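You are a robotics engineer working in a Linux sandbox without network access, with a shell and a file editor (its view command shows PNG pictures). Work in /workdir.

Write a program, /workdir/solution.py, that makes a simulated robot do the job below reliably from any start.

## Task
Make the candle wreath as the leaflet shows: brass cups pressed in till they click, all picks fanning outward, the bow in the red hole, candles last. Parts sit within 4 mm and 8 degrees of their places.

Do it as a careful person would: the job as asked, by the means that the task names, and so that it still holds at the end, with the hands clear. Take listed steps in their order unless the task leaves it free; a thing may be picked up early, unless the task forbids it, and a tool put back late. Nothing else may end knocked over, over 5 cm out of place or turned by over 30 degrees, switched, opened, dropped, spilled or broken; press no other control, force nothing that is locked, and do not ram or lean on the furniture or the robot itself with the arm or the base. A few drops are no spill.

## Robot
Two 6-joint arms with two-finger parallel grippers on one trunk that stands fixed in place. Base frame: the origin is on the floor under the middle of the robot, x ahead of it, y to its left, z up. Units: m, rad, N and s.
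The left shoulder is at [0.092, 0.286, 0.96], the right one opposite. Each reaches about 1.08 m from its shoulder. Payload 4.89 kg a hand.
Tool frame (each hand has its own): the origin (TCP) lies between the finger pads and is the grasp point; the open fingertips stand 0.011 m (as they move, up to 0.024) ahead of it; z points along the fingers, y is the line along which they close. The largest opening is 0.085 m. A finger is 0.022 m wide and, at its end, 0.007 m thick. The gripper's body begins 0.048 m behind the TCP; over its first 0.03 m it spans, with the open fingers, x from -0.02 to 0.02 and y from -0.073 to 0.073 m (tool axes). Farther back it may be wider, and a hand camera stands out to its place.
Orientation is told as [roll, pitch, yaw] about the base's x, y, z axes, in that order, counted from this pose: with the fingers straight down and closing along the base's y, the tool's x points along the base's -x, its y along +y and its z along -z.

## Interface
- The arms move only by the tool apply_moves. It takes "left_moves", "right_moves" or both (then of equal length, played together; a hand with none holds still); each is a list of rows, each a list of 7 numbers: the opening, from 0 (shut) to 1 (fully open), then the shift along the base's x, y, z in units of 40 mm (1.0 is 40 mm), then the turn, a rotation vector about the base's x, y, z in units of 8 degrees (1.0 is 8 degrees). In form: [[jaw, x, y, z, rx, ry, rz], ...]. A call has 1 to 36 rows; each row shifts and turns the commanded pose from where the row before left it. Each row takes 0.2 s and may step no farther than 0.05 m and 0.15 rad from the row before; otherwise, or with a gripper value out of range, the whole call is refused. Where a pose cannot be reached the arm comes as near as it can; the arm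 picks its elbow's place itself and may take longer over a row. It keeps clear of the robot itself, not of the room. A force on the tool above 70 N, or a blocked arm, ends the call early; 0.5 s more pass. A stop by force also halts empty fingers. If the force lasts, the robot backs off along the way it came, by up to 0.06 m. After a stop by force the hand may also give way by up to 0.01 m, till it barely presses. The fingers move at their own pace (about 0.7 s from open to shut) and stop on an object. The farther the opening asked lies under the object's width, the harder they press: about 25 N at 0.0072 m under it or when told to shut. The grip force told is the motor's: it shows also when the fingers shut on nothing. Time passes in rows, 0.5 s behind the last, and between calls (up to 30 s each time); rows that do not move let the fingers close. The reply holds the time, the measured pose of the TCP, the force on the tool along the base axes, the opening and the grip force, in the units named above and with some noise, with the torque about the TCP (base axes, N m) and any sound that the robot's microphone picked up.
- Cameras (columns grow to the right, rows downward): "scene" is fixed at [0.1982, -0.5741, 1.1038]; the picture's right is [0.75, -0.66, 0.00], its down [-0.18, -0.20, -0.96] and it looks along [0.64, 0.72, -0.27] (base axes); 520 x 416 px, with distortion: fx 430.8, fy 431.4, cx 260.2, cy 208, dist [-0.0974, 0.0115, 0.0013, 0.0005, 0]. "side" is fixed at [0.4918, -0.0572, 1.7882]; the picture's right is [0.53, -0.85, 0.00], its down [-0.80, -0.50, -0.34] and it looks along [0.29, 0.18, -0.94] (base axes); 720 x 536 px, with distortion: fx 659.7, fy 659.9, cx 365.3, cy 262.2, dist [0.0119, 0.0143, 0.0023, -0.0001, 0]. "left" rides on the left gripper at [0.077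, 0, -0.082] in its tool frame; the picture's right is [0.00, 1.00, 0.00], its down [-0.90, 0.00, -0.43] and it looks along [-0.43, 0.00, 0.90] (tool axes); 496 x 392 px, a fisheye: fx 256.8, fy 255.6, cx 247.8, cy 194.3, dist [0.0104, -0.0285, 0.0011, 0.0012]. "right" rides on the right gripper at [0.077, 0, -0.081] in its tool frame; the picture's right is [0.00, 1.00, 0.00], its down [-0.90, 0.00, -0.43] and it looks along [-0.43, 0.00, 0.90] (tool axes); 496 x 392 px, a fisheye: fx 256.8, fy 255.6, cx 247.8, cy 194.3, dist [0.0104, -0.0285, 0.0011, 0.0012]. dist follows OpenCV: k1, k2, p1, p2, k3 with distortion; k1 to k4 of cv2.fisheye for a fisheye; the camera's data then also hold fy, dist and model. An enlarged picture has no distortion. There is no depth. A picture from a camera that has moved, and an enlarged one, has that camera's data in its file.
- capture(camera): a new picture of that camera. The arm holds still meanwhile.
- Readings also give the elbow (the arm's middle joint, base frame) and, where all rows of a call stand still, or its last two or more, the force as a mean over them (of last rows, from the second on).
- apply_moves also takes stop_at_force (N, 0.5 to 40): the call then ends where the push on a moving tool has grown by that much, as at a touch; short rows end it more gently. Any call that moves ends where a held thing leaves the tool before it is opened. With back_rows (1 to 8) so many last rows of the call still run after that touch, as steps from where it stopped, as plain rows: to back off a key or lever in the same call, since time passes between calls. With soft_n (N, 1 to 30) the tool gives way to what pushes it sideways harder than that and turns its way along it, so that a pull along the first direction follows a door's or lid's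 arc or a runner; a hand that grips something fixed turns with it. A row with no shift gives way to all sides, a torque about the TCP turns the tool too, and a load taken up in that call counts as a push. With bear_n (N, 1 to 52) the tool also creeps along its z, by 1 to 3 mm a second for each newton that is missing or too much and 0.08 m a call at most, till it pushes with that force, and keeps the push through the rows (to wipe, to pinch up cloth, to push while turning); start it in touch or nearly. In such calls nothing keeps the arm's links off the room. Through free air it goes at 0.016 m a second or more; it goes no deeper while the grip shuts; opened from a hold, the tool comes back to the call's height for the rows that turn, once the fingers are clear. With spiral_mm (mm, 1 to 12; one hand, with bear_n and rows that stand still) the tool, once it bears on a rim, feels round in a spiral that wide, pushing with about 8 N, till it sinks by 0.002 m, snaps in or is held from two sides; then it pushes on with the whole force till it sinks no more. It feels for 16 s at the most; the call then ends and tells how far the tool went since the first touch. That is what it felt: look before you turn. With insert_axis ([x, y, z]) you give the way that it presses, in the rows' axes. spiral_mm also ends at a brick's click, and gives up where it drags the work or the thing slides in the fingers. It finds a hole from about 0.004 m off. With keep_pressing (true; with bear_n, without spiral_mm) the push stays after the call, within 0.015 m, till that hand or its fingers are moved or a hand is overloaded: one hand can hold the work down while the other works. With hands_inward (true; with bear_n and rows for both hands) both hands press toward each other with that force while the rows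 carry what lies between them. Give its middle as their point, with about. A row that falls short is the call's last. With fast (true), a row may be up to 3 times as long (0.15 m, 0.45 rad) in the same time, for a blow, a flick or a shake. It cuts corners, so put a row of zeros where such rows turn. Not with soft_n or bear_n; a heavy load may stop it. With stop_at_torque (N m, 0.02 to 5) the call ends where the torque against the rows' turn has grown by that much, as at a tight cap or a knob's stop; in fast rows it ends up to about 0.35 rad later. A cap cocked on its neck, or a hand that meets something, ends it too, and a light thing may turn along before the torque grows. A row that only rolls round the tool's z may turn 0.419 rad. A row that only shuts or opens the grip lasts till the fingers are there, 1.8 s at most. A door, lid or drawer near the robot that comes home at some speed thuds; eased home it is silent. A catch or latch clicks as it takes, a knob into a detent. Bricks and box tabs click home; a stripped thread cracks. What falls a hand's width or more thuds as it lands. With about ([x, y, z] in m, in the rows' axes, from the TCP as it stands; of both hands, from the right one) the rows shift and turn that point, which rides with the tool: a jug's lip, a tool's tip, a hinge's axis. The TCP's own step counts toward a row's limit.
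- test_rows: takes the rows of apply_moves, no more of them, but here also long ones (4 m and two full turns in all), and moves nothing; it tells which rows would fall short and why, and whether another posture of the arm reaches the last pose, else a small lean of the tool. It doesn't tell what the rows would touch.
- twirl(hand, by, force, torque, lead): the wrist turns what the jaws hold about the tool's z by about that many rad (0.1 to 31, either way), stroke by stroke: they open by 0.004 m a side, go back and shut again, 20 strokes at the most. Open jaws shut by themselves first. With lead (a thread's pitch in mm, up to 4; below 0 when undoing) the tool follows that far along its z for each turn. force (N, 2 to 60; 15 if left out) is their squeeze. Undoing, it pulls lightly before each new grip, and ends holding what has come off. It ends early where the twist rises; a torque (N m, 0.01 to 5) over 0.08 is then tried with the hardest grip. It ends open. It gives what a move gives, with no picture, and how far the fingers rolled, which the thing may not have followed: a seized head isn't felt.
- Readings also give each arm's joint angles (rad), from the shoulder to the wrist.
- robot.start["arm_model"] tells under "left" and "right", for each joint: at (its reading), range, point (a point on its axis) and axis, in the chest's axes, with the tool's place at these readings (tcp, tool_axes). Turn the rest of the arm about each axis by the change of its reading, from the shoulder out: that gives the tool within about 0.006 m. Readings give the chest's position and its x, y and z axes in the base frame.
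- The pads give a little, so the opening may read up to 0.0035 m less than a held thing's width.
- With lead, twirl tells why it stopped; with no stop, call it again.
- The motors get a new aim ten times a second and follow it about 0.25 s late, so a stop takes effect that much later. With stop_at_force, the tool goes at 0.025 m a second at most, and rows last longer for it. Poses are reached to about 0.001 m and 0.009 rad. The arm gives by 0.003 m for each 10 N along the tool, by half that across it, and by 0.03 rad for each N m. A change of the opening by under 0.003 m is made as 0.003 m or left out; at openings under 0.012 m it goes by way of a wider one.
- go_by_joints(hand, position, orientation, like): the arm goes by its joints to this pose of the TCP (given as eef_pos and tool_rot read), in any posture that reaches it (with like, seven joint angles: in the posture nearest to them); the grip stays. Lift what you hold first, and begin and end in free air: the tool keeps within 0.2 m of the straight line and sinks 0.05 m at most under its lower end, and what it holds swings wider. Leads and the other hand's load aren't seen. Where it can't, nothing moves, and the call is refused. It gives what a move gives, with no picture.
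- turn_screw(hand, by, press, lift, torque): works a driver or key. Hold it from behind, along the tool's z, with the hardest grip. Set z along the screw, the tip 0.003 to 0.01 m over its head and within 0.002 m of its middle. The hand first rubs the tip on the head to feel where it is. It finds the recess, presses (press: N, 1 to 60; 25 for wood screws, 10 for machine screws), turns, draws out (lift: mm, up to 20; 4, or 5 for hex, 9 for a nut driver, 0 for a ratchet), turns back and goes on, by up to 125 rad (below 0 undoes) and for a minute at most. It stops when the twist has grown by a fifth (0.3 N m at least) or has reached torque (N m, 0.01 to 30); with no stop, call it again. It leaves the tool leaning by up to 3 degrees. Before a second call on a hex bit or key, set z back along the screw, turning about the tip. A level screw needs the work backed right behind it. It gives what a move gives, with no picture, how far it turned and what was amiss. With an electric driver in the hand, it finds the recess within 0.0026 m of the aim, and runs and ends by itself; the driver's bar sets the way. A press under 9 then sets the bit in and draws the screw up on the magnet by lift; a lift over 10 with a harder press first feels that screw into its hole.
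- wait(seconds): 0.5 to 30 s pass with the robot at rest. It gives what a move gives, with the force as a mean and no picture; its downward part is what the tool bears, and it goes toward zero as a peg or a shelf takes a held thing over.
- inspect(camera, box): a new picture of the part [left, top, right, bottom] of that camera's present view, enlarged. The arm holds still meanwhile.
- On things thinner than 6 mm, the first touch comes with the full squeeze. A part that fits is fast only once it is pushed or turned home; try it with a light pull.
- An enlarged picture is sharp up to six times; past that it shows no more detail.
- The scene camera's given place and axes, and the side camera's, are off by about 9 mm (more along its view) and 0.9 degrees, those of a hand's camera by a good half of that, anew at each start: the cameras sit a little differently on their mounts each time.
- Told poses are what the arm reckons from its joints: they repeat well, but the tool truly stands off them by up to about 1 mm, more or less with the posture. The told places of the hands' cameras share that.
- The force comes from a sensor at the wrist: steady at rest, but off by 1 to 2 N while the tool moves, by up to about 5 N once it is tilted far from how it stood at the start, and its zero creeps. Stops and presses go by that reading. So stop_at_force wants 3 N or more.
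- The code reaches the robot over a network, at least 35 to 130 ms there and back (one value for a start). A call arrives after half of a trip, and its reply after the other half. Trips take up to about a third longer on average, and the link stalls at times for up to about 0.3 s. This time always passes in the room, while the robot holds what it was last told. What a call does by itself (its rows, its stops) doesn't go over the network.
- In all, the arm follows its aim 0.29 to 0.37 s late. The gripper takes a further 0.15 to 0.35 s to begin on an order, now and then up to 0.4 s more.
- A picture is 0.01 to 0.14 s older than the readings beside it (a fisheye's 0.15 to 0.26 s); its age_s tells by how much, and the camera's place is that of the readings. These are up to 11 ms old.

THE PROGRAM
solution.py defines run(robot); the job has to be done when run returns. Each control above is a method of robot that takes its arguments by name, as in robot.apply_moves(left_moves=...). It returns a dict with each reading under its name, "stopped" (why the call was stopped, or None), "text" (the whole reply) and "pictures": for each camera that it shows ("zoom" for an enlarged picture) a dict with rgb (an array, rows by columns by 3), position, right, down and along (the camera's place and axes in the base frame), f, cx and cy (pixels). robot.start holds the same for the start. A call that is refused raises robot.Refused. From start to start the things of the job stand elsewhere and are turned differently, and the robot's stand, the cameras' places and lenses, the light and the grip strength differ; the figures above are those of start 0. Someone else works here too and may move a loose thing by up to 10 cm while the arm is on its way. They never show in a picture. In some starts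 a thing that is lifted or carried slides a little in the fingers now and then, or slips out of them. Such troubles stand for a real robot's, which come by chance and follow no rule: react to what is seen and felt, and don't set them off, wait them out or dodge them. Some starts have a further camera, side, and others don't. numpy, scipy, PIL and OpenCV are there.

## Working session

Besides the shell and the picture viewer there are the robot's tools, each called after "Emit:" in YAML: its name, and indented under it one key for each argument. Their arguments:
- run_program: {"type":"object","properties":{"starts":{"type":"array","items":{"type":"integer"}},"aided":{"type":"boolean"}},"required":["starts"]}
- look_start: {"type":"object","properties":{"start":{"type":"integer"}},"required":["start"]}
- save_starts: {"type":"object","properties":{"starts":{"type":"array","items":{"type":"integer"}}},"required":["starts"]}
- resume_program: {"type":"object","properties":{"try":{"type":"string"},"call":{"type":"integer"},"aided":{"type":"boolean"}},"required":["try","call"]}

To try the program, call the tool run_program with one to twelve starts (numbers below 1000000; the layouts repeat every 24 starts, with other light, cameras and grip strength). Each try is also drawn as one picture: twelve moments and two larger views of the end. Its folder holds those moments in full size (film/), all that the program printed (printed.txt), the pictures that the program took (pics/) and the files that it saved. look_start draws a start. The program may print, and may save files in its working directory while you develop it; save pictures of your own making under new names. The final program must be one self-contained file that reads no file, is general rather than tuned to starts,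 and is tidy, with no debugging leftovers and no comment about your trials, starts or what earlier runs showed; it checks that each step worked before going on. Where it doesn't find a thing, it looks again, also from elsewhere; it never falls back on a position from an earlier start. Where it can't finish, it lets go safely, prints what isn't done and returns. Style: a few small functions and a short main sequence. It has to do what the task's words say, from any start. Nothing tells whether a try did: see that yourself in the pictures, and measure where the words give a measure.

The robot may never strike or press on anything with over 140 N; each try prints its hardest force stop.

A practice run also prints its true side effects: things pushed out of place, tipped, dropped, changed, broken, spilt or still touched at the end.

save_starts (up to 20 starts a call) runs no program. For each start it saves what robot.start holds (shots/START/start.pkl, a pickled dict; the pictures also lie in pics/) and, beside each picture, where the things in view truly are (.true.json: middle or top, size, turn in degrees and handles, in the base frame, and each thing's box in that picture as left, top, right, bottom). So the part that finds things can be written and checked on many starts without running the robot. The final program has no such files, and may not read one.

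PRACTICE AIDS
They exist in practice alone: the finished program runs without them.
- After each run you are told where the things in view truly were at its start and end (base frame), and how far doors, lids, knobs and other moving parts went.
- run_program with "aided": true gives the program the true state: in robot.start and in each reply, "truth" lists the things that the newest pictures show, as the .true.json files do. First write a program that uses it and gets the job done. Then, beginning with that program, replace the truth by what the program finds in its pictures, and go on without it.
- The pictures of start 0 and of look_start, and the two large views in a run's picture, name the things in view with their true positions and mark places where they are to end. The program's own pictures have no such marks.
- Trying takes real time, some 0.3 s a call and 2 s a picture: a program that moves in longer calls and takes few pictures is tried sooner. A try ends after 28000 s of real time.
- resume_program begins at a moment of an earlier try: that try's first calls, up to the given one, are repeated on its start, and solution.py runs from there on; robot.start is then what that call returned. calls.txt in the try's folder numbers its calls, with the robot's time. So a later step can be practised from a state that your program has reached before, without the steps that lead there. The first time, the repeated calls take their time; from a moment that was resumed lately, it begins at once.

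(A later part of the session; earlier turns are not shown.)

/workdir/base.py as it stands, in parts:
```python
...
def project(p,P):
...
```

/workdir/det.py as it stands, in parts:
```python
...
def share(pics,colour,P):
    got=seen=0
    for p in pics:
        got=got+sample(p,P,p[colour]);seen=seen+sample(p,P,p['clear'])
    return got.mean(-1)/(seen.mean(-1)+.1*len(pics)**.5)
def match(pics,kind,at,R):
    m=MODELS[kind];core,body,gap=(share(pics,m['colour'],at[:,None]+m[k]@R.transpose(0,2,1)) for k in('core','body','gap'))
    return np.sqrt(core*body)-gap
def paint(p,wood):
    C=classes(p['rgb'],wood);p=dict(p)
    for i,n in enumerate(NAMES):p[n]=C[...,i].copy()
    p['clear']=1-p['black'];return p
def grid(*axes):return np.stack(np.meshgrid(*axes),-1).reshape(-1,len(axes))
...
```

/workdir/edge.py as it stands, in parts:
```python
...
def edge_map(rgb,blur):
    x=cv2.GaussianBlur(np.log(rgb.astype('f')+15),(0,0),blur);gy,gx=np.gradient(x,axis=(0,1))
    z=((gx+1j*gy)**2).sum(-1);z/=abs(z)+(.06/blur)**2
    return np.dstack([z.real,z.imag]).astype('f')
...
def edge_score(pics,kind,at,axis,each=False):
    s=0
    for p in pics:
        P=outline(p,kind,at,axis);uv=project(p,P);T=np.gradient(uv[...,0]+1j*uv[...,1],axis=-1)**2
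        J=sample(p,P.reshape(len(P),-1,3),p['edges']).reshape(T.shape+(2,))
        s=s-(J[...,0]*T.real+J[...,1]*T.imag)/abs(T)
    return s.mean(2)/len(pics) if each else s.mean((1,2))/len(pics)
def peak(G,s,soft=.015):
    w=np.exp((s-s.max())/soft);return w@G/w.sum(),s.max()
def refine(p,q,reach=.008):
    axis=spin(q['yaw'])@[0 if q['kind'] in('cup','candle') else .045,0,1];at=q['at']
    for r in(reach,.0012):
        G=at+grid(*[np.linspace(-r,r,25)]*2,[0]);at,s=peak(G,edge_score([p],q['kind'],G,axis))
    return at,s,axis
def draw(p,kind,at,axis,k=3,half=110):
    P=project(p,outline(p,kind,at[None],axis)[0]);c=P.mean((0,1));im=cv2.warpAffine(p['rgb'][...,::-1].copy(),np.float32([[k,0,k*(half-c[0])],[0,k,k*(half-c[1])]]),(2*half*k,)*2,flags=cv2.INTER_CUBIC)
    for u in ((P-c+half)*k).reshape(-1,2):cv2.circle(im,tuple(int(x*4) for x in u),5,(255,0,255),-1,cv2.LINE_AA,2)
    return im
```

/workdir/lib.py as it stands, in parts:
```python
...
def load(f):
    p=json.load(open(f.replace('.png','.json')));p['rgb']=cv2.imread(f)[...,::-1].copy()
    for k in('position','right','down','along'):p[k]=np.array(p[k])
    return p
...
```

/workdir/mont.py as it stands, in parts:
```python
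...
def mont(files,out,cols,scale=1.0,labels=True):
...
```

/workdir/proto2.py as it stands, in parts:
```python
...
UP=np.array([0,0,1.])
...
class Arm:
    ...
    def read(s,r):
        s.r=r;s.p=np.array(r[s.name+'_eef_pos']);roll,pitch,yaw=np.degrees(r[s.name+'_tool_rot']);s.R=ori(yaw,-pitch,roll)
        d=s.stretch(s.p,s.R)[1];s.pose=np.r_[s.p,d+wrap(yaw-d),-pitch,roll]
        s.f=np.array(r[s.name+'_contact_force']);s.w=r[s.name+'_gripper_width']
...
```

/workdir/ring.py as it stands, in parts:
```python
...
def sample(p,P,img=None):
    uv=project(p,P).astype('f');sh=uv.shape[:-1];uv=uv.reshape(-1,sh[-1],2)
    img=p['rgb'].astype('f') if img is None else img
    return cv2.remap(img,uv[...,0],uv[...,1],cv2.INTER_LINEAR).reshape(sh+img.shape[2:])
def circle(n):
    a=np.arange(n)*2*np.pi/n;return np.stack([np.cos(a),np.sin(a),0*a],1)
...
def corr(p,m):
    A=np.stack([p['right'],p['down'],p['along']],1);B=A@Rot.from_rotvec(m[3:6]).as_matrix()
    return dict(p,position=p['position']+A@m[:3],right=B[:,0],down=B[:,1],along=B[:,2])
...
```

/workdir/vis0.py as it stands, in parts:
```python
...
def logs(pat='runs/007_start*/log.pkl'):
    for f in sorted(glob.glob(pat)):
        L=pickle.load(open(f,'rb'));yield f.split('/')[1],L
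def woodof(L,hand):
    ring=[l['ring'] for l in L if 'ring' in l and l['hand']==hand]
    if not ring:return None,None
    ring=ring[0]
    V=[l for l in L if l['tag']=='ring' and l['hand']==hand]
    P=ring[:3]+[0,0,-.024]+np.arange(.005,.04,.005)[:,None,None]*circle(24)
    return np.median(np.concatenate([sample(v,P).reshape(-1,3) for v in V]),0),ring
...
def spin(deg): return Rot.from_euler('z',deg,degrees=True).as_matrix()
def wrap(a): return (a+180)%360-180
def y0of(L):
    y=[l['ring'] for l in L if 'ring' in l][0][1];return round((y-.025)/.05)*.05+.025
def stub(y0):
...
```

```bash
cd /workdir && cat vis0.py col.py det.py edge.py t15.py t16.py sh.py mont.py
```

```text
exec(open('base.py').read());exec(open('ring.py').read())
import glob
def logs(pat='runs/007_start*/log.pkl'):
    for f in sorted(glob.glob(pat)):
        L=pickle.load(open(f,'rb'));yield f.split('/')[1],L
def woodof(L,hand):
    ring=[l['ring'] for l in L if 'ring' in l and l['hand']==hand]
    if not ring:return None,None
    ring=ring[0]
    V=[l for l in L if l['tag']=='ring' and l['hand']==hand]
    P=ring[:3]+[0,0,-.024]+np.arange(.005,.04,.005)[:,None,None]*circle(24)
    return np.median(np.concatenate([sample(v,P).reshape(-1,3) for v in V]),0),ring
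UP=np.array([0,0,1.])
def spin(deg): return Rot.from_euler('z',deg,degrees=True).as_matrix()
def wrap(a): return (a+180)%360-180
def y0of(L):
    y=[l['ring'] for l in L if 'ring' in l][0][1];return round((y-.025)/.05)*.05+.025
def stub(y0):
    L=[]
    def add(k,x,y,yaw=0,z=-.006):L.append(dict(kind=k,at=np.array([.8+x,y0+y,.764+z]),yaw=yaw))
    for k,x,y in(('berry',.035,.1985),('bud',-.048,.198),('fern',-.13,.1985),('willow',.035,.3185),('berry',-.047,.3185),('willow',-.129,.318)):add(k,x,y,90)
    for k,x,y in(('berry',.033,-.1985),('fern',-.048,-.1985),('bud',-.13,-.198),('willow',.033,-.318),('fern',-.048,-.318),('bud',-.13,-.3185)):add(k,x,y,-90)
    for y in(.2258,.2958,.3658):add('cup',.125,y)
    for y in(-.174,-.225,-.276):add('candle',.125,y,0,-.023)
    add('bow',.125,-.3285,-90)
    return L
COL=dict(berry='red',bow='red',willow='teal',fern='green',bud='white',candle='white',cup='brass')
SHADES={'red':[(.7,.18,-1.),(1.,.25,-1.4)],'teal':[(-.52,.22,-.3),(-.8,.23,-.2)],'green':[(-.33,-.22,-.3),(-.6,-.48,-.1)],
 'white':[(-.15,.24,.1),(-.07,.13,-.2),(-.2,.18,-.4)],'brass':[(.14,-.55,0),(.17,-.9,-.5)],'dark':[(-.32,-.03,-1.2)],
 'wood':[(0,0,0),(.07,-.13,-.4),(.04,-.08,-1.)],'ring':[(.13,.12,-.8)],'table':[(-.42,.55,-.3),(-.45,.6,-1)],'black':[(-.12,.2,-1.5)],'floor':[(.5,-.45,-.8)]}
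NAMES=list(SHADES)
def classes(rgb,wood):
    x=np.log((cv2.GaussianBlur(rgb.astype('f'),(0,0),.7)+6)/(wood+6)).astype('f')
    f=np.stack([x[...,0]-x[...,1],x[...,2]-x[...,1],x[...,1]],-1)
    d=np.stack([np.min([(((f-np.float32(s))*np.float32([1,1,.2]))**2).sum(-1) for s in S],0) for S in SHADES.values()],-1)
    e=np.exp((d.min(-1,keepdims=True)-d)/.012)
    return e/e.sum(-1,keepdims=True)
def disc(r,h,n=8,x=0):return [x,0,h]+r*circle(n)
def mirrored(*P):return np.array([(x,s*y,h) for x,y,h in P for s in(1,-1)])/1000
PICK=dict(core=disc(.004,.031),body=mirrored((22,3,6),(32,8,6),(42,3,6),(42,10,6),(52,3,6),(52,14,6),(60,3,6)),
  gap=mirrored((-14,4,31),(-9,11,31),(0,14,31),(18,22,6),(35,27,6),(55,31,6),(82,10,6)),seat=-.006)
MODELS={k:dict(PICK,colour=c) for k,c in(('willow','teal'),('bud','white'),('fern','green'),('berry','red'))}
MODELS['bow']=dict(colour='red',seat=-.006,core=np.vstack([disc(.005,.038,4),disc(.004,.02,4)]),body=mirrored((30,8,14),(42,12,9),(52,15,6),(60,18,4),(18,14,38)),
  gap=mirrored((-18,5,38),(-16,12,20),(52,1,6),(62,3,4),(60,31,4),(78,20,4)))
MODELS['cup']=dict(colour='brass',seat=-.006,core=disc(.01,.02),body=disc(.013,.002),gap=disc(.027,.01,12))
MODELS['candle']=dict(colour='white',seat=-.023,core=np.vstack([disc(.006,.085,4),disc(.006,.07,4)]),body=disc(.006,.055),gap=np.vstack([disc(.02,.05),disc(.02,.07),[[0,0,.115]]*3]))
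def share(pics,colour,P):
    got=seen=0
    for p in pics:
        got=got+sample(p,P,p[colour]);seen=seen+sample(p,P,p['clear'])
    return got.mean(-1)/(seen.mean(-1)+.1*len(pics)**.5)
def match(pics,kind,at,R):
    m=MODELS[kind];core,body,gap=(share(pics,m['colour'],at[:,None]+m[k]@R.transpose(0,2,1)) for k in('core','body','gap'))
    return np.sqrt(core*body)-gap
def paint(p,wood):
    C=classes(p['rgb'],wood);p=dict(p)
    for i,n in enumerate(NAMES):p[n]=C[...,i].copy()
    p['clear']=1-p['black'];return p
def grid(*axes):return np.stack(np.meshgrid(*axes),-1).reshape(-1,len(axes))
def spins(yaws):return Rot.from_euler('z',np.reshape(yaws,(-1,1)),degrees=True).as_matrix()
def search(pics,kind,cells,yaws):
    cells=cells[share(pics,MODELS[kind]['colour'],cells[:,None]+MODELS[kind]['core'])>.45]
    if not len(cells):return []
    S=np.array([match(pics,kind,cells,R[None]) for R in spins(yaws)]);found=[]
    best=S.max(0)
    while best.max()>.3:
        i=best.argmax();best[np.linalg.norm(cells-cells[i],axis=1)<.02]=0
        G=grid(*[np.linspace(-.003,.003,7)]*2,[0],yaws[S[:,i].argmax()]+np.linspace(-8,8,5)*(len(yaws)>1))
        s=match(pics,kind,cells[i]+G[:,:3],spins(G[:,3]));w=np.exp((s-s.max())/.02);g=w@G/w.sum()
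        found.append(dict(kind=kind,at=cells[i]+g[:3],yaw=g[3],score=s.max()))
    return found
def survey(pics,ring):
    cells=grid(np.arange(-.2,.17,.004),np.arange(-.46,.46,.004),[0]);cells=ring[:3]+cells[np.hypot(*cells.T[:2])>.13]
    found=[q for k,m in MODELS.items() for q in search(pics,k,cells+UP*m['seat'],[0] if k in('cup','candle') else np.arange(0,360,15))]
    return sorted(found,key=lambda q:-q['score'])
ARC=np.linspace(.25,np.pi-.25,10)
def near(r,h):return [np.c_[r*np.cos(ARC),-r*np.sin(ARC),0*ARC+h,0*ARC]]
def far(r,h):return near(-r,h)
def sides(r,h0,h1):return [np.linspace([s*r,0,h0,0],[s*r,0,h1,0],len(ARC)) for s in(1,-1)]
def ball(r,h):return [np.c_[r*np.cos(ARC),0*ARC,0*ARC+h,s*r*np.sin(ARC)] for s in(1,-1)]
EDGES={'pick':near(8.5,0)+near(6.5,3)+sides(6.5,5,22)+ball(7,31),
 'cup':near(16.5,0)+sides(14,5,20)+far(14,22)+near(11,20)+near(14,21),
 'candle':sides(10.5,22,50)+sides(10.5,52,80)+far(10.5,84)+near(11.5,17),
 'bow':near(8.5,0)+sides(7,5,20)+sides(8.5,27,38)+far(8.5,39)}
def unit(v):return v/np.linalg.norm(v,axis=-1,keepdims=True)
def edge_map(rgb,blur):
    x=cv2.GaussianBlur(np.log(rgb.astype('f')+15),(0,0),blur);gy,gx=np.gradient(x,axis=(0,1))
    z=((gx+1j*gy)**2).sum(-1);z/=abs(z)+(.06/blur)**2
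    return np.dstack([z.real,z.imag]).astype('f')
def outline(p,kind,at,axis):
    d=unit(at+axis*.02-p['position']);t=unit(np.cross(axis,d));axis=np.broadcast_to(axis,d.shape)
    B=np.stack([t,np.cross(t,axis),axis,np.cross(d,t)],1)
    return at[:,None,None]+np.array(EDGES.get(kind,EDGES['pick']))/1000@B[:,None]
def edge_score(pics,kind,at,axis,each=False):
    s=0
    for p in pics:
        P=outline(p,kind,at,axis);uv=project(p,P);T=np.gradient(uv[...,0]+1j*uv[...,1],axis=-1)**2
        J=sample(p,P.reshape(len(P),-1,3),p['edges']).reshape(T.shape+(2,))
        s=s-(J[...,0]*T.real+J[...,1]*T.imag)/abs(T)
    return s.mean(2)/len(pics) if each else s.mean((1,2))/len(pics)
def peak(G,s,soft=.015):
    w=np.exp((s-s.max())/soft);return w@G/w.sum(),s.max()
def refine(p,q,reach=.008):
    axis=spin(q['yaw'])@[0 if q['kind'] in('cup','candle') else .045,0,1];at=q['at']
    for r in(reach,.0012):
        G=at+grid(*[np.linspace(-r,r,25)]*2,[0]);at,s=peak(G,edge_score([p],q['kind'],G,axis))
    return at,s,axis
def draw(p,kind,at,axis,k=3,half=110):
    P=project(p,outline(p,kind,at[None],axis)[0]);c=P.mean((0,1));im=cv2.warpAffine(p['rgb'][...,::-1].copy(),np.float32([[k,0,k*(half-c[0])],[0,k,k*(half-c[1])]]),(2*half*k,)*2,flags=cv2.INTER_CUBIC)
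    for u in ((P-c+half)*k).reshape(-1,2):cv2.circle(im,tuple(int(x*4) for x in u),5,(255,0,255),-1,cv2.LINE_AA,2)
    return im
exec(open('vis0.py').read());exec(open('col.py').read());exec(open('det.py').read())
import sys
np.set_printoptions(precision=1,suppress=True,linewidth=200)
for n,L in logs(sys.argv[1]):
    W={h:woodof(L,h)[0] for h in('left','right')};S=stub(y0of(L));ring=woodof(L,'left')[1]
    if W['right'] is None:continue
    t=time.time()
    P=[paint(corr(l,l['m']),W[l['hand']]) for l in L if l['tag']=='survey']
    F=survey(P,ring);print(n,len(F),round(time.time()-t,1))
    for q in F:
        s=min(S,key=lambda s:np.linalg.norm(s['at']-q['at']));e=(q['at']-s['at'])*1e3
        ok=s['kind']==q['kind'] and np.linalg.norm(e)<12
        if len(sys.argv)>2 or not ok or np.hypot(*e[:2])>3.5 or q['score']<.55:print('  ','' if ok else 'FALSE',q['kind'],round(q['score'],2),e,round(wrap(q['yaw']-s['yaw']),1),s['kind'])
for f in('vis0','col','det','edge'):exec(open(f+'.py').read())
from mont import mont
np.set_printoptions(precision=1,suppress=True,linewidth=200)
I={};R={}
for n,L in logs('runs/0[01][17]_start[2571]*/log.pkl'):
    if n=='007_start2':continue
    S=stub(y0of(L))
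    for l in L:
        if l['tag'] not in('src','src2') or (l['tag']=='src' and l['part']['kind']=='bow'):continue
        p=corr(l,l['m']);p['edges']=edge_map(p['rgb'],1.5)
        q=dict(S[l['part']['i']]);ring=woodof(L,l['hand'])[1];a=q['at'].copy();q['at']=a+[0,0,ring[2]-.764]
        at,s,axis=refine(p,q);k=q['kind'] if q['kind'] in EDGES else 'pick'
        R.setdefault(k,[]).append(np.r_[(at-a)[:2]*1e3,s*10,edge_score([p],k,at[None],axis,True)[0]*10])
        I.setdefault(k,[]).append(draw(p,k,at,axis,*((2,150) if k=='candle' else (4,75))))
for k in R:print(k,'mean',np.mean(R[k],0),'sd',np.std(R[k],0)[:3],'min',np.min(R[k],0)[:3],'max',np.max(R[k],0)[:3])
mont([I['pick'][0],I['pick'][4],I['pick'][7],I['cup'][0],I['cup'][4],I['candle'][0],I['candle'][2],I['bow'][0]],'v/a.png',4,.78)
import sys,pickle,glob
from mont import mont
d=glob.glob('runs/%s'%sys.argv[1])[0]
L=pickle.load(open(d+'/log.pkl','rb'))
I=[l['rgb'][...,::-1].copy() for l in L if l['tag'] in sys.argv[2].split(',')]
if len(sys.argv)>3:I=eval('I[%s]'%sys.argv[3]) if ':' in sys.argv[3] else [I[int(i)] for i in sys.argv[3].split(',')]
out=sys.argv[4] if len(sys.argv)>4 else 'a'
mont(I,'v/%s.png'%out,min(4,len(I)) if len(I)<=16 else 6,(.95 if len(I)>2 else 1.6) if len(I)<=16 else .62)
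import sys,cv2,numpy as np
def mont(files,out,cols,scale=1.0,labels=True):
    ims=[cv2.imread(f) if isinstance(f,str) else f for f in files]
    ims=[i for i in ims if i is not None]
    ims=[cv2.resize(i,None,fx=scale,fy=scale,interpolation=cv2.INTER_CUBIC if scale>1 else cv2.INTER_AREA) for i in ims]
    H=max(i.shape[0] for i in ims);W=max(i.shape[1] for i in ims)
    rows=(len(ims)+cols-1)//cols
    M=np.zeros((rows*H,cols*W,3),np.uint8)
    for k,i in enumerate(ims):
        M[k//cols*H:k//cols*H+i.shape[0],k%cols*W:k%cols*W+i.shape[1]]=i
        if labels: cv2.putText(M,str(k),(k%cols*W+3,k//cols*H+16),0,.55,(0,255,255),2)
    cv2.imwrite(out,M)
if __name__=='__main__':
    mont(sys.argv[4:],sys.argv[1],int(sys.argv[2]),float(sys.argv[3]))
```

```bash
cd /workdir && sed -i "s/q=dict(S\[l\['part'\]\['i'\]\]);/q=dict(min(S,key=lambda s:np.linalg.norm(s['at']-l['part']['at'])));/" t16.py && time python3 t16.py; ls runs
```

```text
cup mean [-0.  -0.1  7.5  6.1  8.5  7.2  8.6  8.2  6.3] sd [1.1 0.8 0.3] min [-1.9 -1.4  7. ] max [1.6 1.2 8. ]
pick mean [-0.3  0.1  7.3  9.3  5.6  6.1  8.   7.1  7.6] sd [1.4 0.9 0.8] min [-3.4 -1.6  5.6] max [2.  2.3 8.7]
candle mean [1.7 1.1 7.1 8.6 6.7 8.8 7.4 3.  7.8] sd [1.  1.1 0.4] min [ 0.4 -0.9  6. ] max [3.  3.2 7.6]
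bow mean [ 4.9 -1.5  6.7  6.4  8.1  2.   9.   5.   9.5] sd [0.1 0.  0. ] min [ 4.8 -1.5  6.7] max [ 5.  -1.4  6.7]
003_start1
004_start0
005_start3
006_start3
007_start0
007_start10
007_start2
007_start5
008_start5
009_start5
010_start5
011_start2
011_start7
real	0m2.767s
user	0m2.702s
sys	0m0.386s
```

View /workdir/start0/pics/000_side.png

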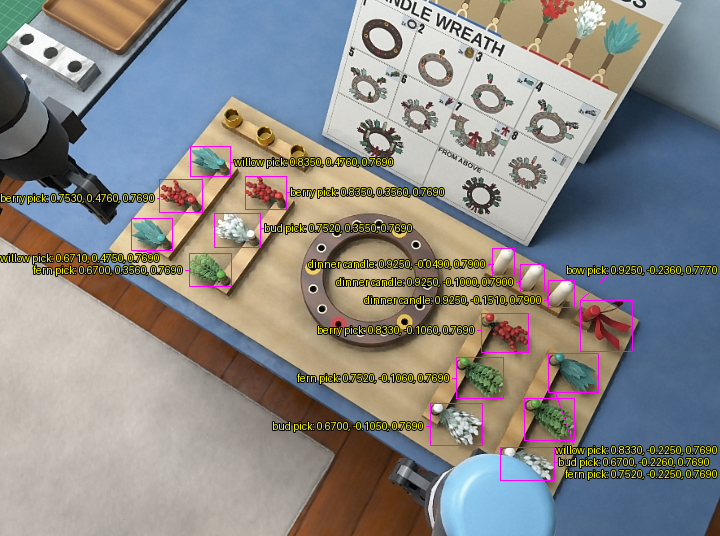

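View /workdir/v/a.png

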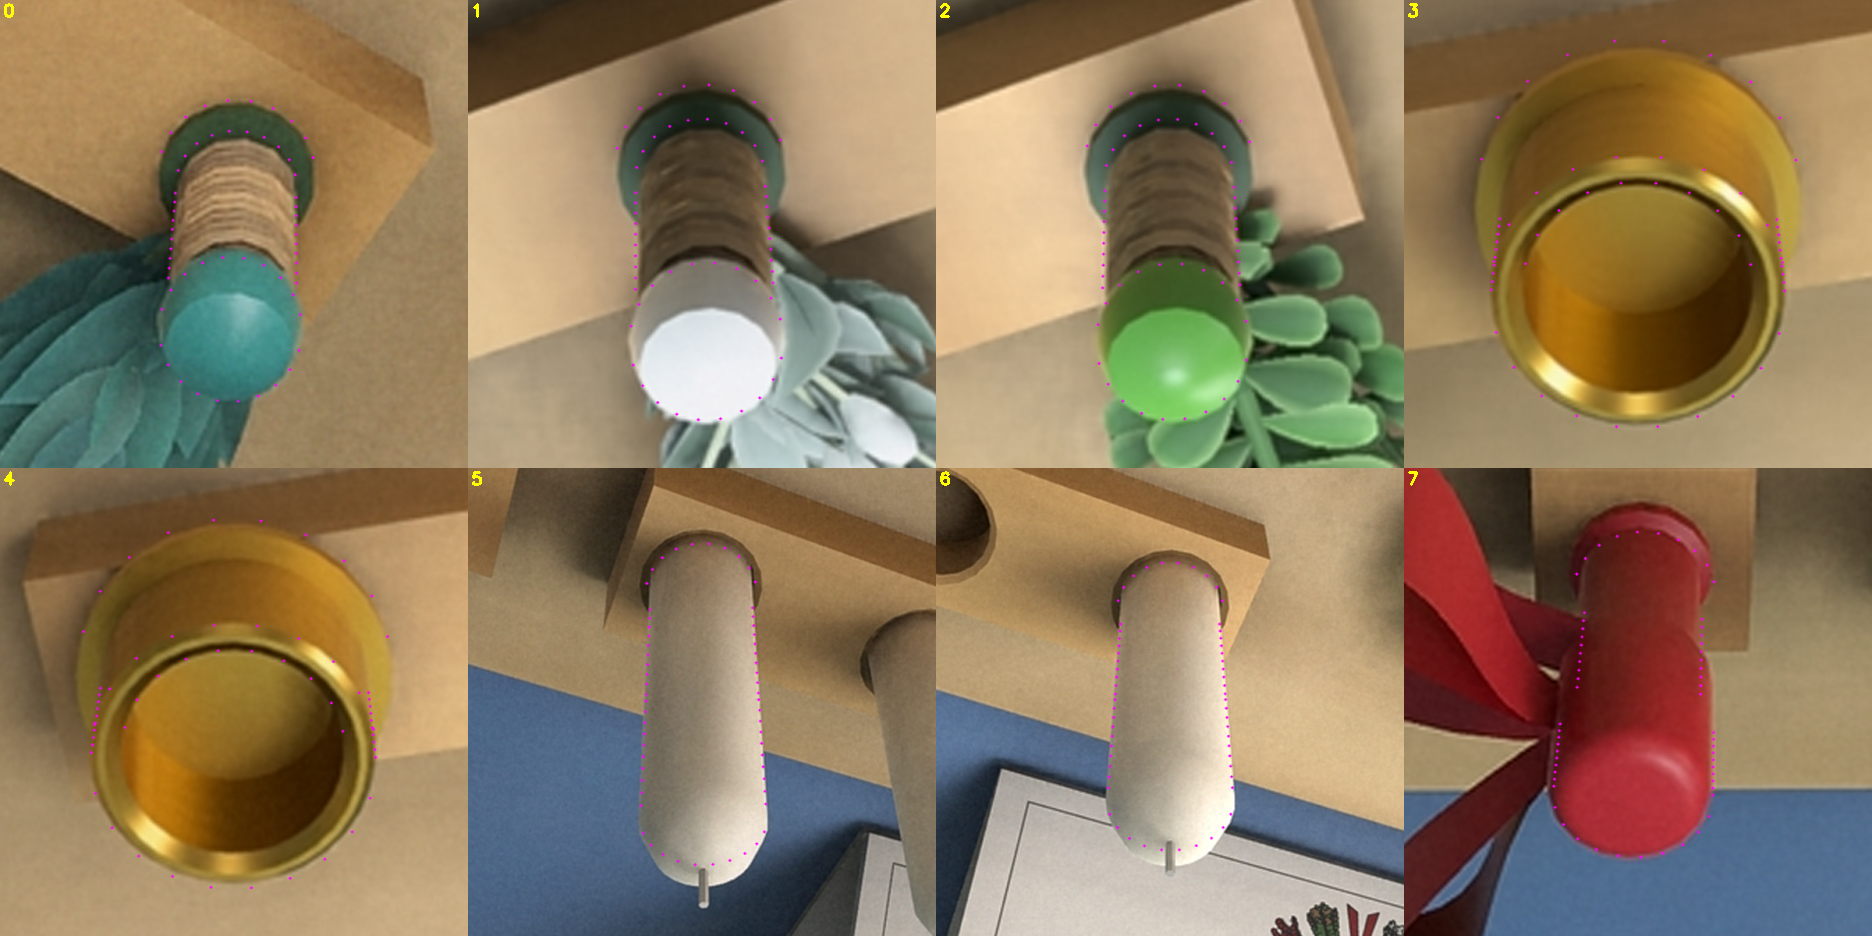

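```bash
cd /workdir && cat > t17.py <<'EOF'
for f in('vis0','col','det','edge'):exec(open(f+'.py').read())
from mont import mont
np.set_printoptions(precision=1,suppress=True,linewidth=200)
D={}
for n,L in logs('runs/0[01][17]_start[2571]*/log.pkl'):
    if n=='007_start2':continue
    S=stub(y0of(L))
    for l in L:
        if l['tag'] not in('src','src2') or (l['tag']=='src' and l['part']['kind']=='bow'):continue
        p=corr(l,l['m']);p['edges']=edge_map(p['rgb'],1.2)
        q=dict(min(S,key=lambda s:np.linalg.norm(s['at']-l['part']['at'])));ring=woodof(L,l['hand'])[1];q['a']=q['at'].copy();q['at']=q['at']+[0,0,ring[2]-.764]
        D.setdefault(q['kind'] if q['kind'] in EDGES else 'pick',[]).append((p,q))
PR={'pick':[(near,[8.5,0]),(near,[6.5,4]),(sides,[6.5,5,22]),(near,[7,29]),(far,[5.5,36]),(near,[5.5,36])],
 'cup':[(near,[16.5,2]),(sides,[14,5,20]),(far,[14,21]),(far,[11,21]),(near,[11,21]),(near,[14,21])],
 'candle':[(near,[13,17]),(sides,[10.5,22,50]),(sides,[10.5,52,80]),(far,[9.5,90])],
 'bow':[(near,[8.5,0]),(sides,[7,5,20]),(sides,[8.5,29,42]),(far,[8.5,44])]}
I=[]
for k in PR:
    DD=D[k][:40:2] if k=='pick' else D[k]
    def build():EDGES[k]=sum((f(*a) for f,a in PR[k]),[])
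    for it in range(3):
        build();A=[refine(p,q,.012) for p,q in DD]
        for j,(f,a) in enumerate(PR[k]):
            G=grid(np.linspace(-.8,.8,9),np.linspace(-3,3,13)*(f is not sides and j>0)) ;s=[]
            for g in G:
                EDGES[k]=f(a[0]+g[0],a[1]+g[1],*a[2:]);s.append(np.mean([edge_score([p],k,at[None],ax) for (p,q),(at,_,ax) in zip(DD,A)]))
            g,sc=peak(G,np.array(s),.01);a[0]+=g[0];a[1]+=g[1]
            if it==2:print(k,f.__name__,np.round(a,1),round(sc,2))
    build();A=[refine(p,q,.012) for p,q in DD]
    E=np.array([np.r_[(at-q['a'])[:2]*1e3,s*10] for (p,q),(at,s,ax) in zip(DD,A)]);print(k,E.mean(0),E.std(0),E.min(0))
    for i in(0,-1):I.append(draw(DD[i][0],k,A[i][0],A[i][2],*((2,150) if k=='candle' else (4,75))))
mont(I,'v/a.png',4,.78)
EOF
time python3 t17.py
```

```text
pick near [8. 0.] 0.93
pick near [5.9 4.5] 0.8
pick sides [ 6.2  5.  22. ] 0.8
pick near [ 6.  27.3] 0.79
pick far [ 6.3 34.4] 0.67
pick near [ 5.7 34.1] 0.79
pick [-0.5  0.4  8. ] [1.4 1.1 0.3] [-3.4 -1.6  7.4]
cup near [16.2  2. ] 0.74
cup sides [14.1  5.  20. ] 0.81
cup far [14.  21.5] 0.91
cup far [10.8 20.6] 0.94
cup near [12.2 21.6] 0.96
cup near [12.2 21.6] 0.96
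cup [-0.2 -0.1  8.8] [1.1 0.8 0.3] [-1.8 -1.4  8.2]
candle near [12.9 17. ] 0.89
candle sides [10.5 22.  50. ] 0.77
candle sides [10.5 52.  80. ] 0.79
candle far [ 8.6 91.6] 0.74
candle [0.5 0.8 7.9] [0.8 0.8 0.7] [-0.5 -0.1  6.1]
bow near [8.3 0. ] 0.87
bow sides [ 6.  5. 20.] 0.49
bow sides [ 8.5 29.  42. ] 0.75
bow far [ 7.8 44.6] 0.96
bow [ 0.7 -1.6  7.2] [0.4 0.1 0.2] [ 0.3 -1.6  7. ]
real	0m14.910s
user	0m14.772s
sys	0m0.303s
```

View /workdir/v/a.png

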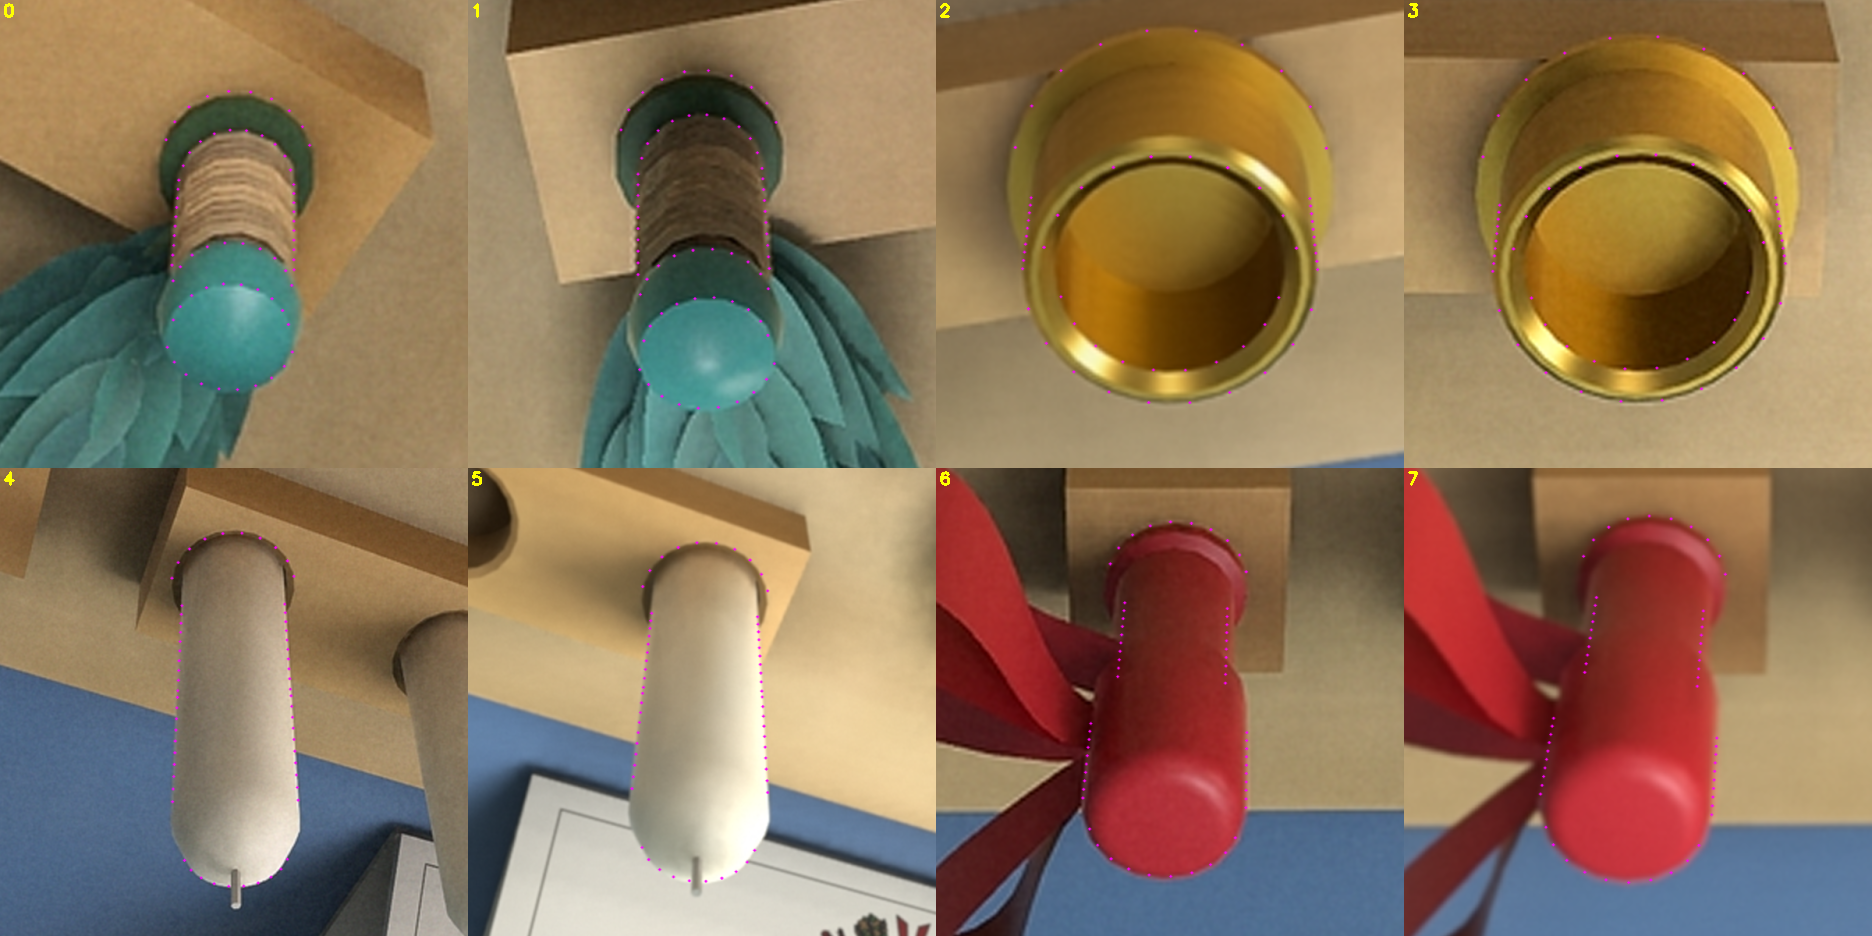

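```bash
cd /workdir && cat t9.py; python3 t9.py 011_start7 | cut -c1-260 | tail -30; ls runs/011_start7; python3 - <<'EOF'
import pickle
L=pickle.load(open('/workdir/runs/011_start7/log.pkl','rb'))
for t in L[-1]['truth']:print({k:v for k,v in t.items() if k not in('box','boxes')})
EOF
```

```text
import pickle,sys,numpy as np
L=pickle.load(open('runs/%s/log.pkl'%sys.argv[1],'rb'))
ring=[l['ring'] for l in L if 'ring' in l][0]
H={}
n=0
for l in L:
    if l['tag']=='src':n+=1
    for t in l.get('truth') or []:
        c=np.array(t['centre'])[:2]-ring[:2]
        if 'pick' in t['name'] and abs(np.hypot(*c)-.128)<.01 and t['centre'][2]<.78:
            k=int(round((np.degrees(np.arctan2(c[1],c[0]))-180)/22.5))%16
            s='%.0f/%d/%d'%((t['yaw']-(180+22.5*k)+180)%360-180,t['tilt'],round((t['foot_top_z'][1]-t['foot_top_z'][0])*1e3))
            h=H.setdefault(k,[])
            if not h or h[-1][1]!=s:h.append(('%d%s'%(n,l['tag'][0:2]),s))
for k in sorted(H):print(k,' '.join('%s:%s'%x for x in H[k]))
1 12se:4/3/54 12do:6/8/61 17se:4/8/61
2 15se:-1/2/53 15do:0/8/62 16gr:0/9/62 18do:0/9/63
4 4se:-1/3/55 4do:-2/7/61 6se:-1/7/61 9se:-1/8/61
5 7se:4/3/55 7do:6/7/61 16se:4/7/61
6 10se:-1/3/54 10do:0/9/65 14gr:0/10/65
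7 13se:-4/3/53 13do:-6/8/61
9 5se:6/4/55 5do:4/8/62 16se:2/8/62
10 8se:1/3/55 8do:0/10/65
11 11se:-4/3/54 11do:-4/7/61 12se:-4/7/60 13ho:-4/7/61
12 14se:1/4/55 14do:1/7/61 16se:1/8/61
14 6se:1/3/54 6do:1/8/62 7gr:0/8/62 11se:0/9/62 14ho:0/9/63
15 9se:-6/3/55 9do:-6/7/61 11se:-4/7/61 15se:-4/8/61 16gr:-4/8/62
calls.txt
film
film.png
log.pkl
pics
printed.txt
solution.py
{'name': 'dinner candle', 'centre': [0.763, 0.113, 0.818], 'size': [0.021, 0.021, 0.098], 'yaw': -90.0, 'tilt': 0, 'foot_top_z': [0.769, 0.867]}
{'name': 'dinner candle', 'centre': [0.763, -0.063, 0.818], 'size': [0.021, 0.021, 0.098], 'yaw': -90.0, 'tilt': 0, 'foot_top_z': [0.769, 0.867]}
{'name': 'dinner candle', 'centre': [0.894, 0.025, 0.818], 'size': [0.021, 0.021, 0.098], 'yaw': -89.0, 'tilt': 0, 'foot_top_z': [0.769, 0.867]}
{'name': 'willow pick', 'centre': [0.708, 0.116, 0.773], 'size': [0.08, 0.042, 0.051], 'yaw': 135.0, 'tilt': 9, 'foot_top_z': [0.741, 0.804]}
{'name': 'willow pick', 'centre': [0.799, -0.104, 0.773], 'size': [0.08, 0.042, 0.051], 'yaw': -91.0, 'tilt': 8, 'foot_top_z': [0.743, 0.804]}
{'name': 'willow pick', 'centre': [0.918, 0.076, 0.773], 'size': [0.08, 0.042, 0.051], 'yaw': 25.0, 'tilt': 8, 'foot_top_z': [0.742, 0.804]}
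{'name': 'bud pick', 'centre': [0.852, -0.092, 0.774], 'size': [0.08, 0.049, 0.051], 'yaw': -63.0, 'tilt': 7, 'foot_top_z': [0.743, 0.804]}
{'name': 'bud pick', 'centre': [0.681, 0.076, 0.773], 'size': [0.08, 0.049, 0.051], 'yaw': 154.0, 'tilt': 8, 'foot_top_z': [0.742, 0.804]}
{'name': 'bud pick', 'centre': [0.892, 0.116, 0.773], 'size': [0.08, 0.049, 0.051], 'yaw': 45.0, 'tilt': 10, 'foot_top_z': [0.74, 0.805]}
{'name': 'fern pick', 'centre': [0.892, -0.066, 0.773], 'size': [0.08, 0.045, 0.051], 'yaw': -45.0, 'tilt': 10, 'foot_top_z': [0.74, 0.805]}
{'name': 'fern pick', 'centre': [0.682, -0.027, 0.773], 'size': [0.08, 0.045, 0.051], 'yaw': -153.0, 'tilt': 8, 'foot_top_z': [0.743, 0.804]}
{'name': 'fern pick', 'centre': [0.851, 0.143, 0.774], 'size': [0.08, 0.045, 0.051], 'yaw': 64.0, 'tilt': 7, 'foot_top_z': [0.743, 0.804]}
{'name': 'berry pick', 'centre': [0.708, -0.066, 0.773], 'size': [0.08, 0.042, 0.051], 'yaw': -135.0, 'tilt': 9, 'foot_top_z': [0.741, 0.804]}
{'name': 'berry pick', 'centre': [0.917, -0.028, 0.773], 'size': [0.08, 0.042, 0.051], 'yaw': -29.0, 'tilt': 8, 'foot_top_z': [0.743, 0.804]}
{'name': 'berry pick', 'centre': [0.8, 0.154, 0.773], 'size': [0.08, 0.042, 0.051], 'yaw': 91.0, 'tilt': 8, 'foot_top_z': [0.743, 0.804]}
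{'name': 'bow pick', 'centre': [0.672, 0.026, 0.781], 'size': [0.078, 0.066, 0.065], 'yaw': 180.0, 'tilt': 6, 'foot_top_z': [0.744, 0.818]}
```

```bash
cd /workdir && cat > edge.py <<'EOF'
ARC=np.linspace(.25,np.pi-.25,10)
def near(r,h):return [np.c_[r*np.cos(ARC),-r*np.sin(ARC),0*ARC+h,0*ARC]]
def far(r,h):return near(-r,h)
def sides(r,h0,h1):return [np.linspace([s*r,0,h0,0],[s*r,0,h1,0],len(ARC)) for s in(1,-1)]
EDGES={'pick':near(8.2,0)+near(6,4.5)+sides(6.2,5,22)+near(6,27.3)+near(5.8,34)+far(6.2,34.3),
 'cup':near(16.2,2)+sides(14,5,20)+far(14,21.5)+far(10.8,20.6)+near(12.2,21.6),
 'candle':near(13,17)+sides(10.5,22,50)+sides(10.5,52,80)+far(8.6,91.5),
 'bow':near(8.3,0)+sides(7,5,20)+sides(8.5,29,42)+far(7.8,44.6)}
def unit(v):return v/np.linalg.norm(v,axis=-1,keepdims=True)
def edge_map(rgb,blur):
    x=cv2.GaussianBlur(np.log(rgb.astype('f')+15),(0,0),blur);gy,gx=np.gradient(x,axis=(0,1))
    z=((gx+1j*gy)**2).sum(-1);z/=abs(z)+(.06/blur)**2
    return np.dstack([z.real,z.imag]).astype('f')
def outline(p,kind,at,axis):
    d=unit(at+axis*.02-p['position']);t=unit(np.cross(axis,d));axis=np.broadcast_to(axis,d.shape)
    B=np.stack([t,np.cross(t,axis),axis,np.cross(d,t)],1)
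    return at[:,None,None]+np.array(EDGES.get(kind,EDGES['pick']))/1000@B[:,None]
def edge_score(pics,kind,at,axis,each=False):
    s=0;n=0
    for p in pics:
        P=outline(p,kind,at,axis);uv=project(p,P);T=np.gradient(uv[...,0]+1j*uv[...,1],axis=-1)**2
        P=P.reshape(len(P),-1,3);J=sample(p,P,p['edges']).reshape(T.shape+(2,))
        c=sample(p,P,p['clear']).reshape(T.shape) if len(pics)>1 else np.ones(T.shape)
        s=s-c*(J[...,0]*T.real+J[...,1]*T.imag)/abs(T);n=n+c
    return s.mean(2)/len(pics) if each else s.mean((1,2))/(n.mean((1,2))+(.3 if len(pics)>1 else 0))
def peak(G,s,soft=.015):
    w=np.exp((s-s.max())/soft);return w@G/w.sum(),s.max()
def refine(p,q,reach=.008):
    axis=spin(q['yaw'])@[0 if q['kind'] in('cup','candle') else .045,0,1];at=q['at']
    for r in(reach,.0012):
        G=at+grid(*[np.linspace(-r,r,25)]*2,[0]);at,s=peak(G,edge_score([p],q['kind'],G,axis))
    return at,s,axis
def draw(p,kind,at,axis,k=3,half=110):
    P=project(p,outline(p,kind,at[None],axis)[0]);c=P.mean((0,1));im=cv2.warpAffine(p['rgb'][...,::-1].copy(),np.float32([[k,0,k*(half-c[0])],[0,k,k*(half-c[1])]]),(2*half*k,)*2,flags=cv2.INTER_CUBIC)
    for u in ((P-c+half)*k).reshape(-1,2):cv2.circle(im,tuple(int(x*4) for x in u),5,(255,0,255),-1,cv2.LINE_AA,2)
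    return im
EOF
cat > t18.py <<'EOF'
for f in('vis0','col','det','edge'):exec(open(f+'.py').read())
np.set_printoptions(precision=1,suppress=True,linewidth=200)
D=[]
for n,L in logs('runs/0[01][17]_start[2571]*/log.pkl'):
    if n=='007_start2':continue
    S=stub(y0of(L));W={h:woodof(L,h) for h in('left','right')}
    for l in L:
        if l['tag'] not in('src','done') or l['part']['kind'] in('cup','candle','bow'):continue
        p=paint(corr(l,l['m']),W[l['hand']][0]);p['edges']=edge_map(p['rgb'],1.3);q=dict(l['part'])
        T=[t for t in l['truth'] if q['kind'] in t['name']]
        if not T:continue
        t=min(T,key=lambda t:np.linalg.norm(np.array(t['centre'])-q['at']-spin(q['yaw'])[:,0]*.033))
        if np.linalg.norm((np.array(t['centre'])-q['at']-spin(q['yaw'])[:,0]*.033)[:2])>.012:continue
        lean=.045 if l['tag']=='src' else .14;axis=spin(q['yaw'])@[lean,0,1];at=q['at']+UP*lean*.008
        for r in(.008,.0012):
            G=at+grid(*[np.linspace(-r,r,25)]*2,[0]);at,s=peak(G,edge_score([p],q['kind'],G,axis))
        v=wrap(np.degrees(np.arctan2(p['down'][1],p['down'][0]))-q['yaw'])
        D.append(dict(p={k:p[k] for k in p if k not in NAMES or k==COL[q['kind']]},q=q,t=t,at=at,s=s,v=v,tag=l['tag'],lean=lean,n=n))
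pickle.dump(D,open('v/yawdata.pkl','wb'));print(len(D))
EOF
python3 t18.py; cat > t19.py <<'EOF'
for f in('vis0','col','det','edge'):exec(open(f+'.py').read())
np.set_printoptions(precision=1,suppress=True,linewidth=200)
D=pickle.load(open('v/yawdata.pkl','rb'))
def heading(p,colour,at,yaw,h,lean,r0,r1):
    r=np.linspace(r0,r1,20)[:,None]
    for _ in range(3):
        y=np.linspace(-.028,.028,57);P=np.stack(np.broadcast_arrays(r,y,h-r*lean),-1)
        w=sample(p,at+P@spin(yaw).T,p[colour]);w=w>.5
        yaw+=np.degrees((w*y*r).sum()/((w*r*r).sum()+1e-9))
    return yaw
for k in('willow','bud','fern','berry'):
  for tag in('src','done'):
    DD=[d for d in D if d['q']['kind']==k and d['tag']==tag]
    print(k,tag,len(DD),'edge',np.min([d['s'] for d in DD]).round(2),end=' | ')
    for h in(.006,.008,.010,.012,.014):
        e=np.array([wrap(heading(d['p'],COL[k],d['at'],d['q']['yaw']+3,h,d['lean'],.03,.07)-d['t']['yaw']) for d in DD])
        print('%d: %.1f±%.1f'%(h*1e3,e.mean(),e.std()),end='  ')
    print()
EOF
python3 t19.py
```

```text
96
willow src 12 edge 0.74 | 6: -1.0±1.1  8: -1.2±0.7  10: -1.4±0.2  12: -1.5±0.4  14: -1.5±0.9  
willow done 12 edge 0.43 | 6: -1.4±2.6  8: -1.6±2.3  10: -1.7±2.1  12: -1.7±2.2  14: -1.9±2.4  
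bud src 12 edge 0.75 | 6: 0.4±0.5  8: 0.2±0.2  10: -0.0±0.6  12: -0.3±1.1  14: -0.6±1.8  
bud done 12 edge 0.64 | 6: 0.6±0.4  8: 0.4±0.6  10: 0.2±1.2  12: 0.0±1.8  14: -0.3±2.5  
fern src 12 edge 0.7 | 6: -0.1±0.5  8: -0.5±0.2  10: -0.9±0.7  12: -1.2±1.2  14: -1.7±1.7  
fern done 12 edge 0.6 | 6: -0.6±0.7  8: -1.0±0.9  10: -1.4±1.4  12: -1.9±2.0  14: -2.4±2.7  
berry src 12 edge 0.76 | 6: 1.4±2.0  8: 1.2±1.2  10: 1.0±0.5  12: 0.8±0.5  14: 0.7±1.3  
berry done 12 edge 0.7 | 6: 1.2±2.6  8: 1.2±1.5  10: 1.1±0.6  12: 1.0±0.8  14: 0.9±1.8  
```

```bash
cd /workdir && cat > t20.py <<'EOF'
for f in('vis0','col','det','edge'):exec(open(f+'.py').read())
import sys
from mont import mont
np.set_printoptions(precision=1,suppress=True,linewidth=200)
I=[]
for n,L in logs('runs/0[01][17]_start[25710]*/log.pkl'):
    W={h:woodof(L,h)[0] for h in('left','right')};S=stub(y0of(L));ring=woodof(L,'left')[1]
    if W['right'] is None:continue
    P=[paint(corr(l,l['m']),W[l['hand']]) for l in L if l['tag']=='survey']
    for p in P:p['edges']=edge_map(p['rgb'],.9)
    if n=='011_start7':mont([p['rgb'][...,::-1].copy() for p in P],'v/a.png',4,.95)
    cells=grid(np.arange(-.2,.17,.003),np.arange(-.46,.46,.003),[0]);cells=ring[:3]+cells[np.hypot(*cells.T[:2])>.13]
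    for k in('candle','cup'):
        t=time.time();m=MODELS[k];C=cells+UP*m['seat'];c=share(P,m['colour'],C[:,None]+m['core']) if len(C)<32000 else np.concatenate([share(P,m['colour'],x[:,None]+m['core']) for x in np.array_split(C,4)])
        C=C[c>.3];c=c[c>.3];e=edge_score(P,k,C,UP);mm=match(P,k,C,np.eye(3)[None]);s=e.copy();out=[]
        for _ in range(6):
            i=s.argmax();s[np.linalg.norm(C-C[i],axis=1)<.025]=-1
            q=min(S,key=lambda s:np.linalg.norm(s['at']-C[i]));out.append('%s e%.2f c%.2f m%.2f %s'%(q['kind'][:3],e[i],c[i],mm[i],((C[i]-q['at'])[:2]*1e3).round()))
        print(n,k,len(C),round(time.time()-t,1),' | '.join(out))
EOF
python3 t20.py
```

```text
007_start0 candle 10705 1.5 can e0.52 c0.84 m0.36 [1. 3.] | can e0.49 c0.80 m0.18 [1. 3.] | can e0.48 c0.81 m0.18 [1. 3.] | can e0.24 c0.68 m0.13 [28. -0.] | can e0.22 c0.52 m0.13 [22. 18.] | can e0.22 c0.90 m0.15 [ 10. -21.]
007_start0 cup 472 0.4 cup e0.53 c0.67 m0.58 [-2.  1.] | cup e0.51 c0.76 m0.63 [-5.  2.] | cup e0.49 c0.67 m0.60 [-2.  0.] | cup e0.12 c0.38 m0.02 [-11. -25.] | cup e0.11 c0.32 m-0.08 [-17. -29.] | cup e0.06 c0.37 m0.07 [-29.  -3.]
007_start10 candle 6759 1.0 can e0.58 c0.86 m0.46 [ 0. -1.] | can e0.56 c0.84 m0.31 [ 0. -1.] | can e0.53 c0.86 m0.27 [ 0. -1.] | can e0.24 c0.31 m-0.14 [42. 17.] | bud e0.22 c0.70 m0.30 [  3. -25.] | bud e0.18 c0.41 m0.16 [-6. -0.]
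007_start10 cup 451 0.3 cup e0.57 c0.82 m0.79 [ 0. -3.] | cup e0.55 c0.72 m0.71 [ 0. -2.] | cup e0.46 c0.71 m0.75 [ 0. -1.] | cup e0.18 c0.31 m-0.06 [ -9. -35.] | cup e0.03 c0.44 m0.07 [-24.   7.] | cup e0.03 c0.33 m0.12 [-27.   2.]
007_start5 candle 6616 1.0 can e0.60 c0.85 m0.44 [-1.  1.] | can e0.52 c0.83 m0.30 [-1.  1.] | can e0.47 c0.84 m0.21 [-1.  1.] | can e0.22 c0.58 m0.16 [23. 10.] | can e0.22 c0.34 m0.23 [26.  4.] | bud e0.18 c0.74 m0.33 [  2. -26.]
007_start5 cup 479 0.3 cup e0.60 c0.80 m0.73 [-1.  2.] | cup e0.56 c0.76 m0.67 [-1. -0.] | cup e0.52 c0.78 m0.71 [-1.  1.] | cup e0.16 c0.31 m-0.03 [-16. -36.] | cup e0.06 c0.45 m0.03 [-25.   9.] | cup e0.03 c0.31 m0.14 [-28.   4.]
011_start2 candle 6552 0.9 can e0.57 c0.79 m0.36 [ 0. -2.] | can e0.53 c0.78 m0.24 [ 0. -2.] | can e0.41 c0.78 m0.22 [-3. -2.] | can e0.22 c0.43 m-0.07 [39. 16.] | bud e0.20 c0.75 m0.20 [ 18. -28.] | bud e0.19 c0.68 m0.32 [  3. -26.]
011_start2 cup 511 0.3 cup e0.59 c0.81 m0.71 [-3. -3.] | cup e0.55 c0.56 m0.53 [ 0. -2.] | cup e0.50 c0.74 m0.72 [-3. -1.] | cup e0.15 c0.39 m0.07 [-12. -26.] | cup e0.07 c0.57 m0.17 [-24.   7.] | cup e0.04 c0.36 m0.16 [-30.   2.]
011_start7 candle 6841 1.1 can e0.51 c0.79 m0.29 [-1. -1.] | can e0.49 c0.82 m0.38 [-1. -1.] | can e0.45 c0.82 m0.19 [-1. -1.] | can e0.21 c0.67 m0.05 [14. 20.] | can e0.21 c0.34 m0.23 [26.  2.] | bud e0.20 c0.36 m0.16 [-4. -3.]
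011_start7 cup 496 0.3 cup e0.58 c0.81 m0.71 [-1. -3.] | cup e0.58 c0.79 m0.67 [-1. -2.] | cup e0.51 c0.74 m0.71 [-1. -1.] | cup e0.13 c0.31 m-0.11 [-13. -32.] | cup e0.02 c0.37 m0.04 [-28.  -2.] | cup e-0.01 c0.34 m0.18 [-28.   2.]
```

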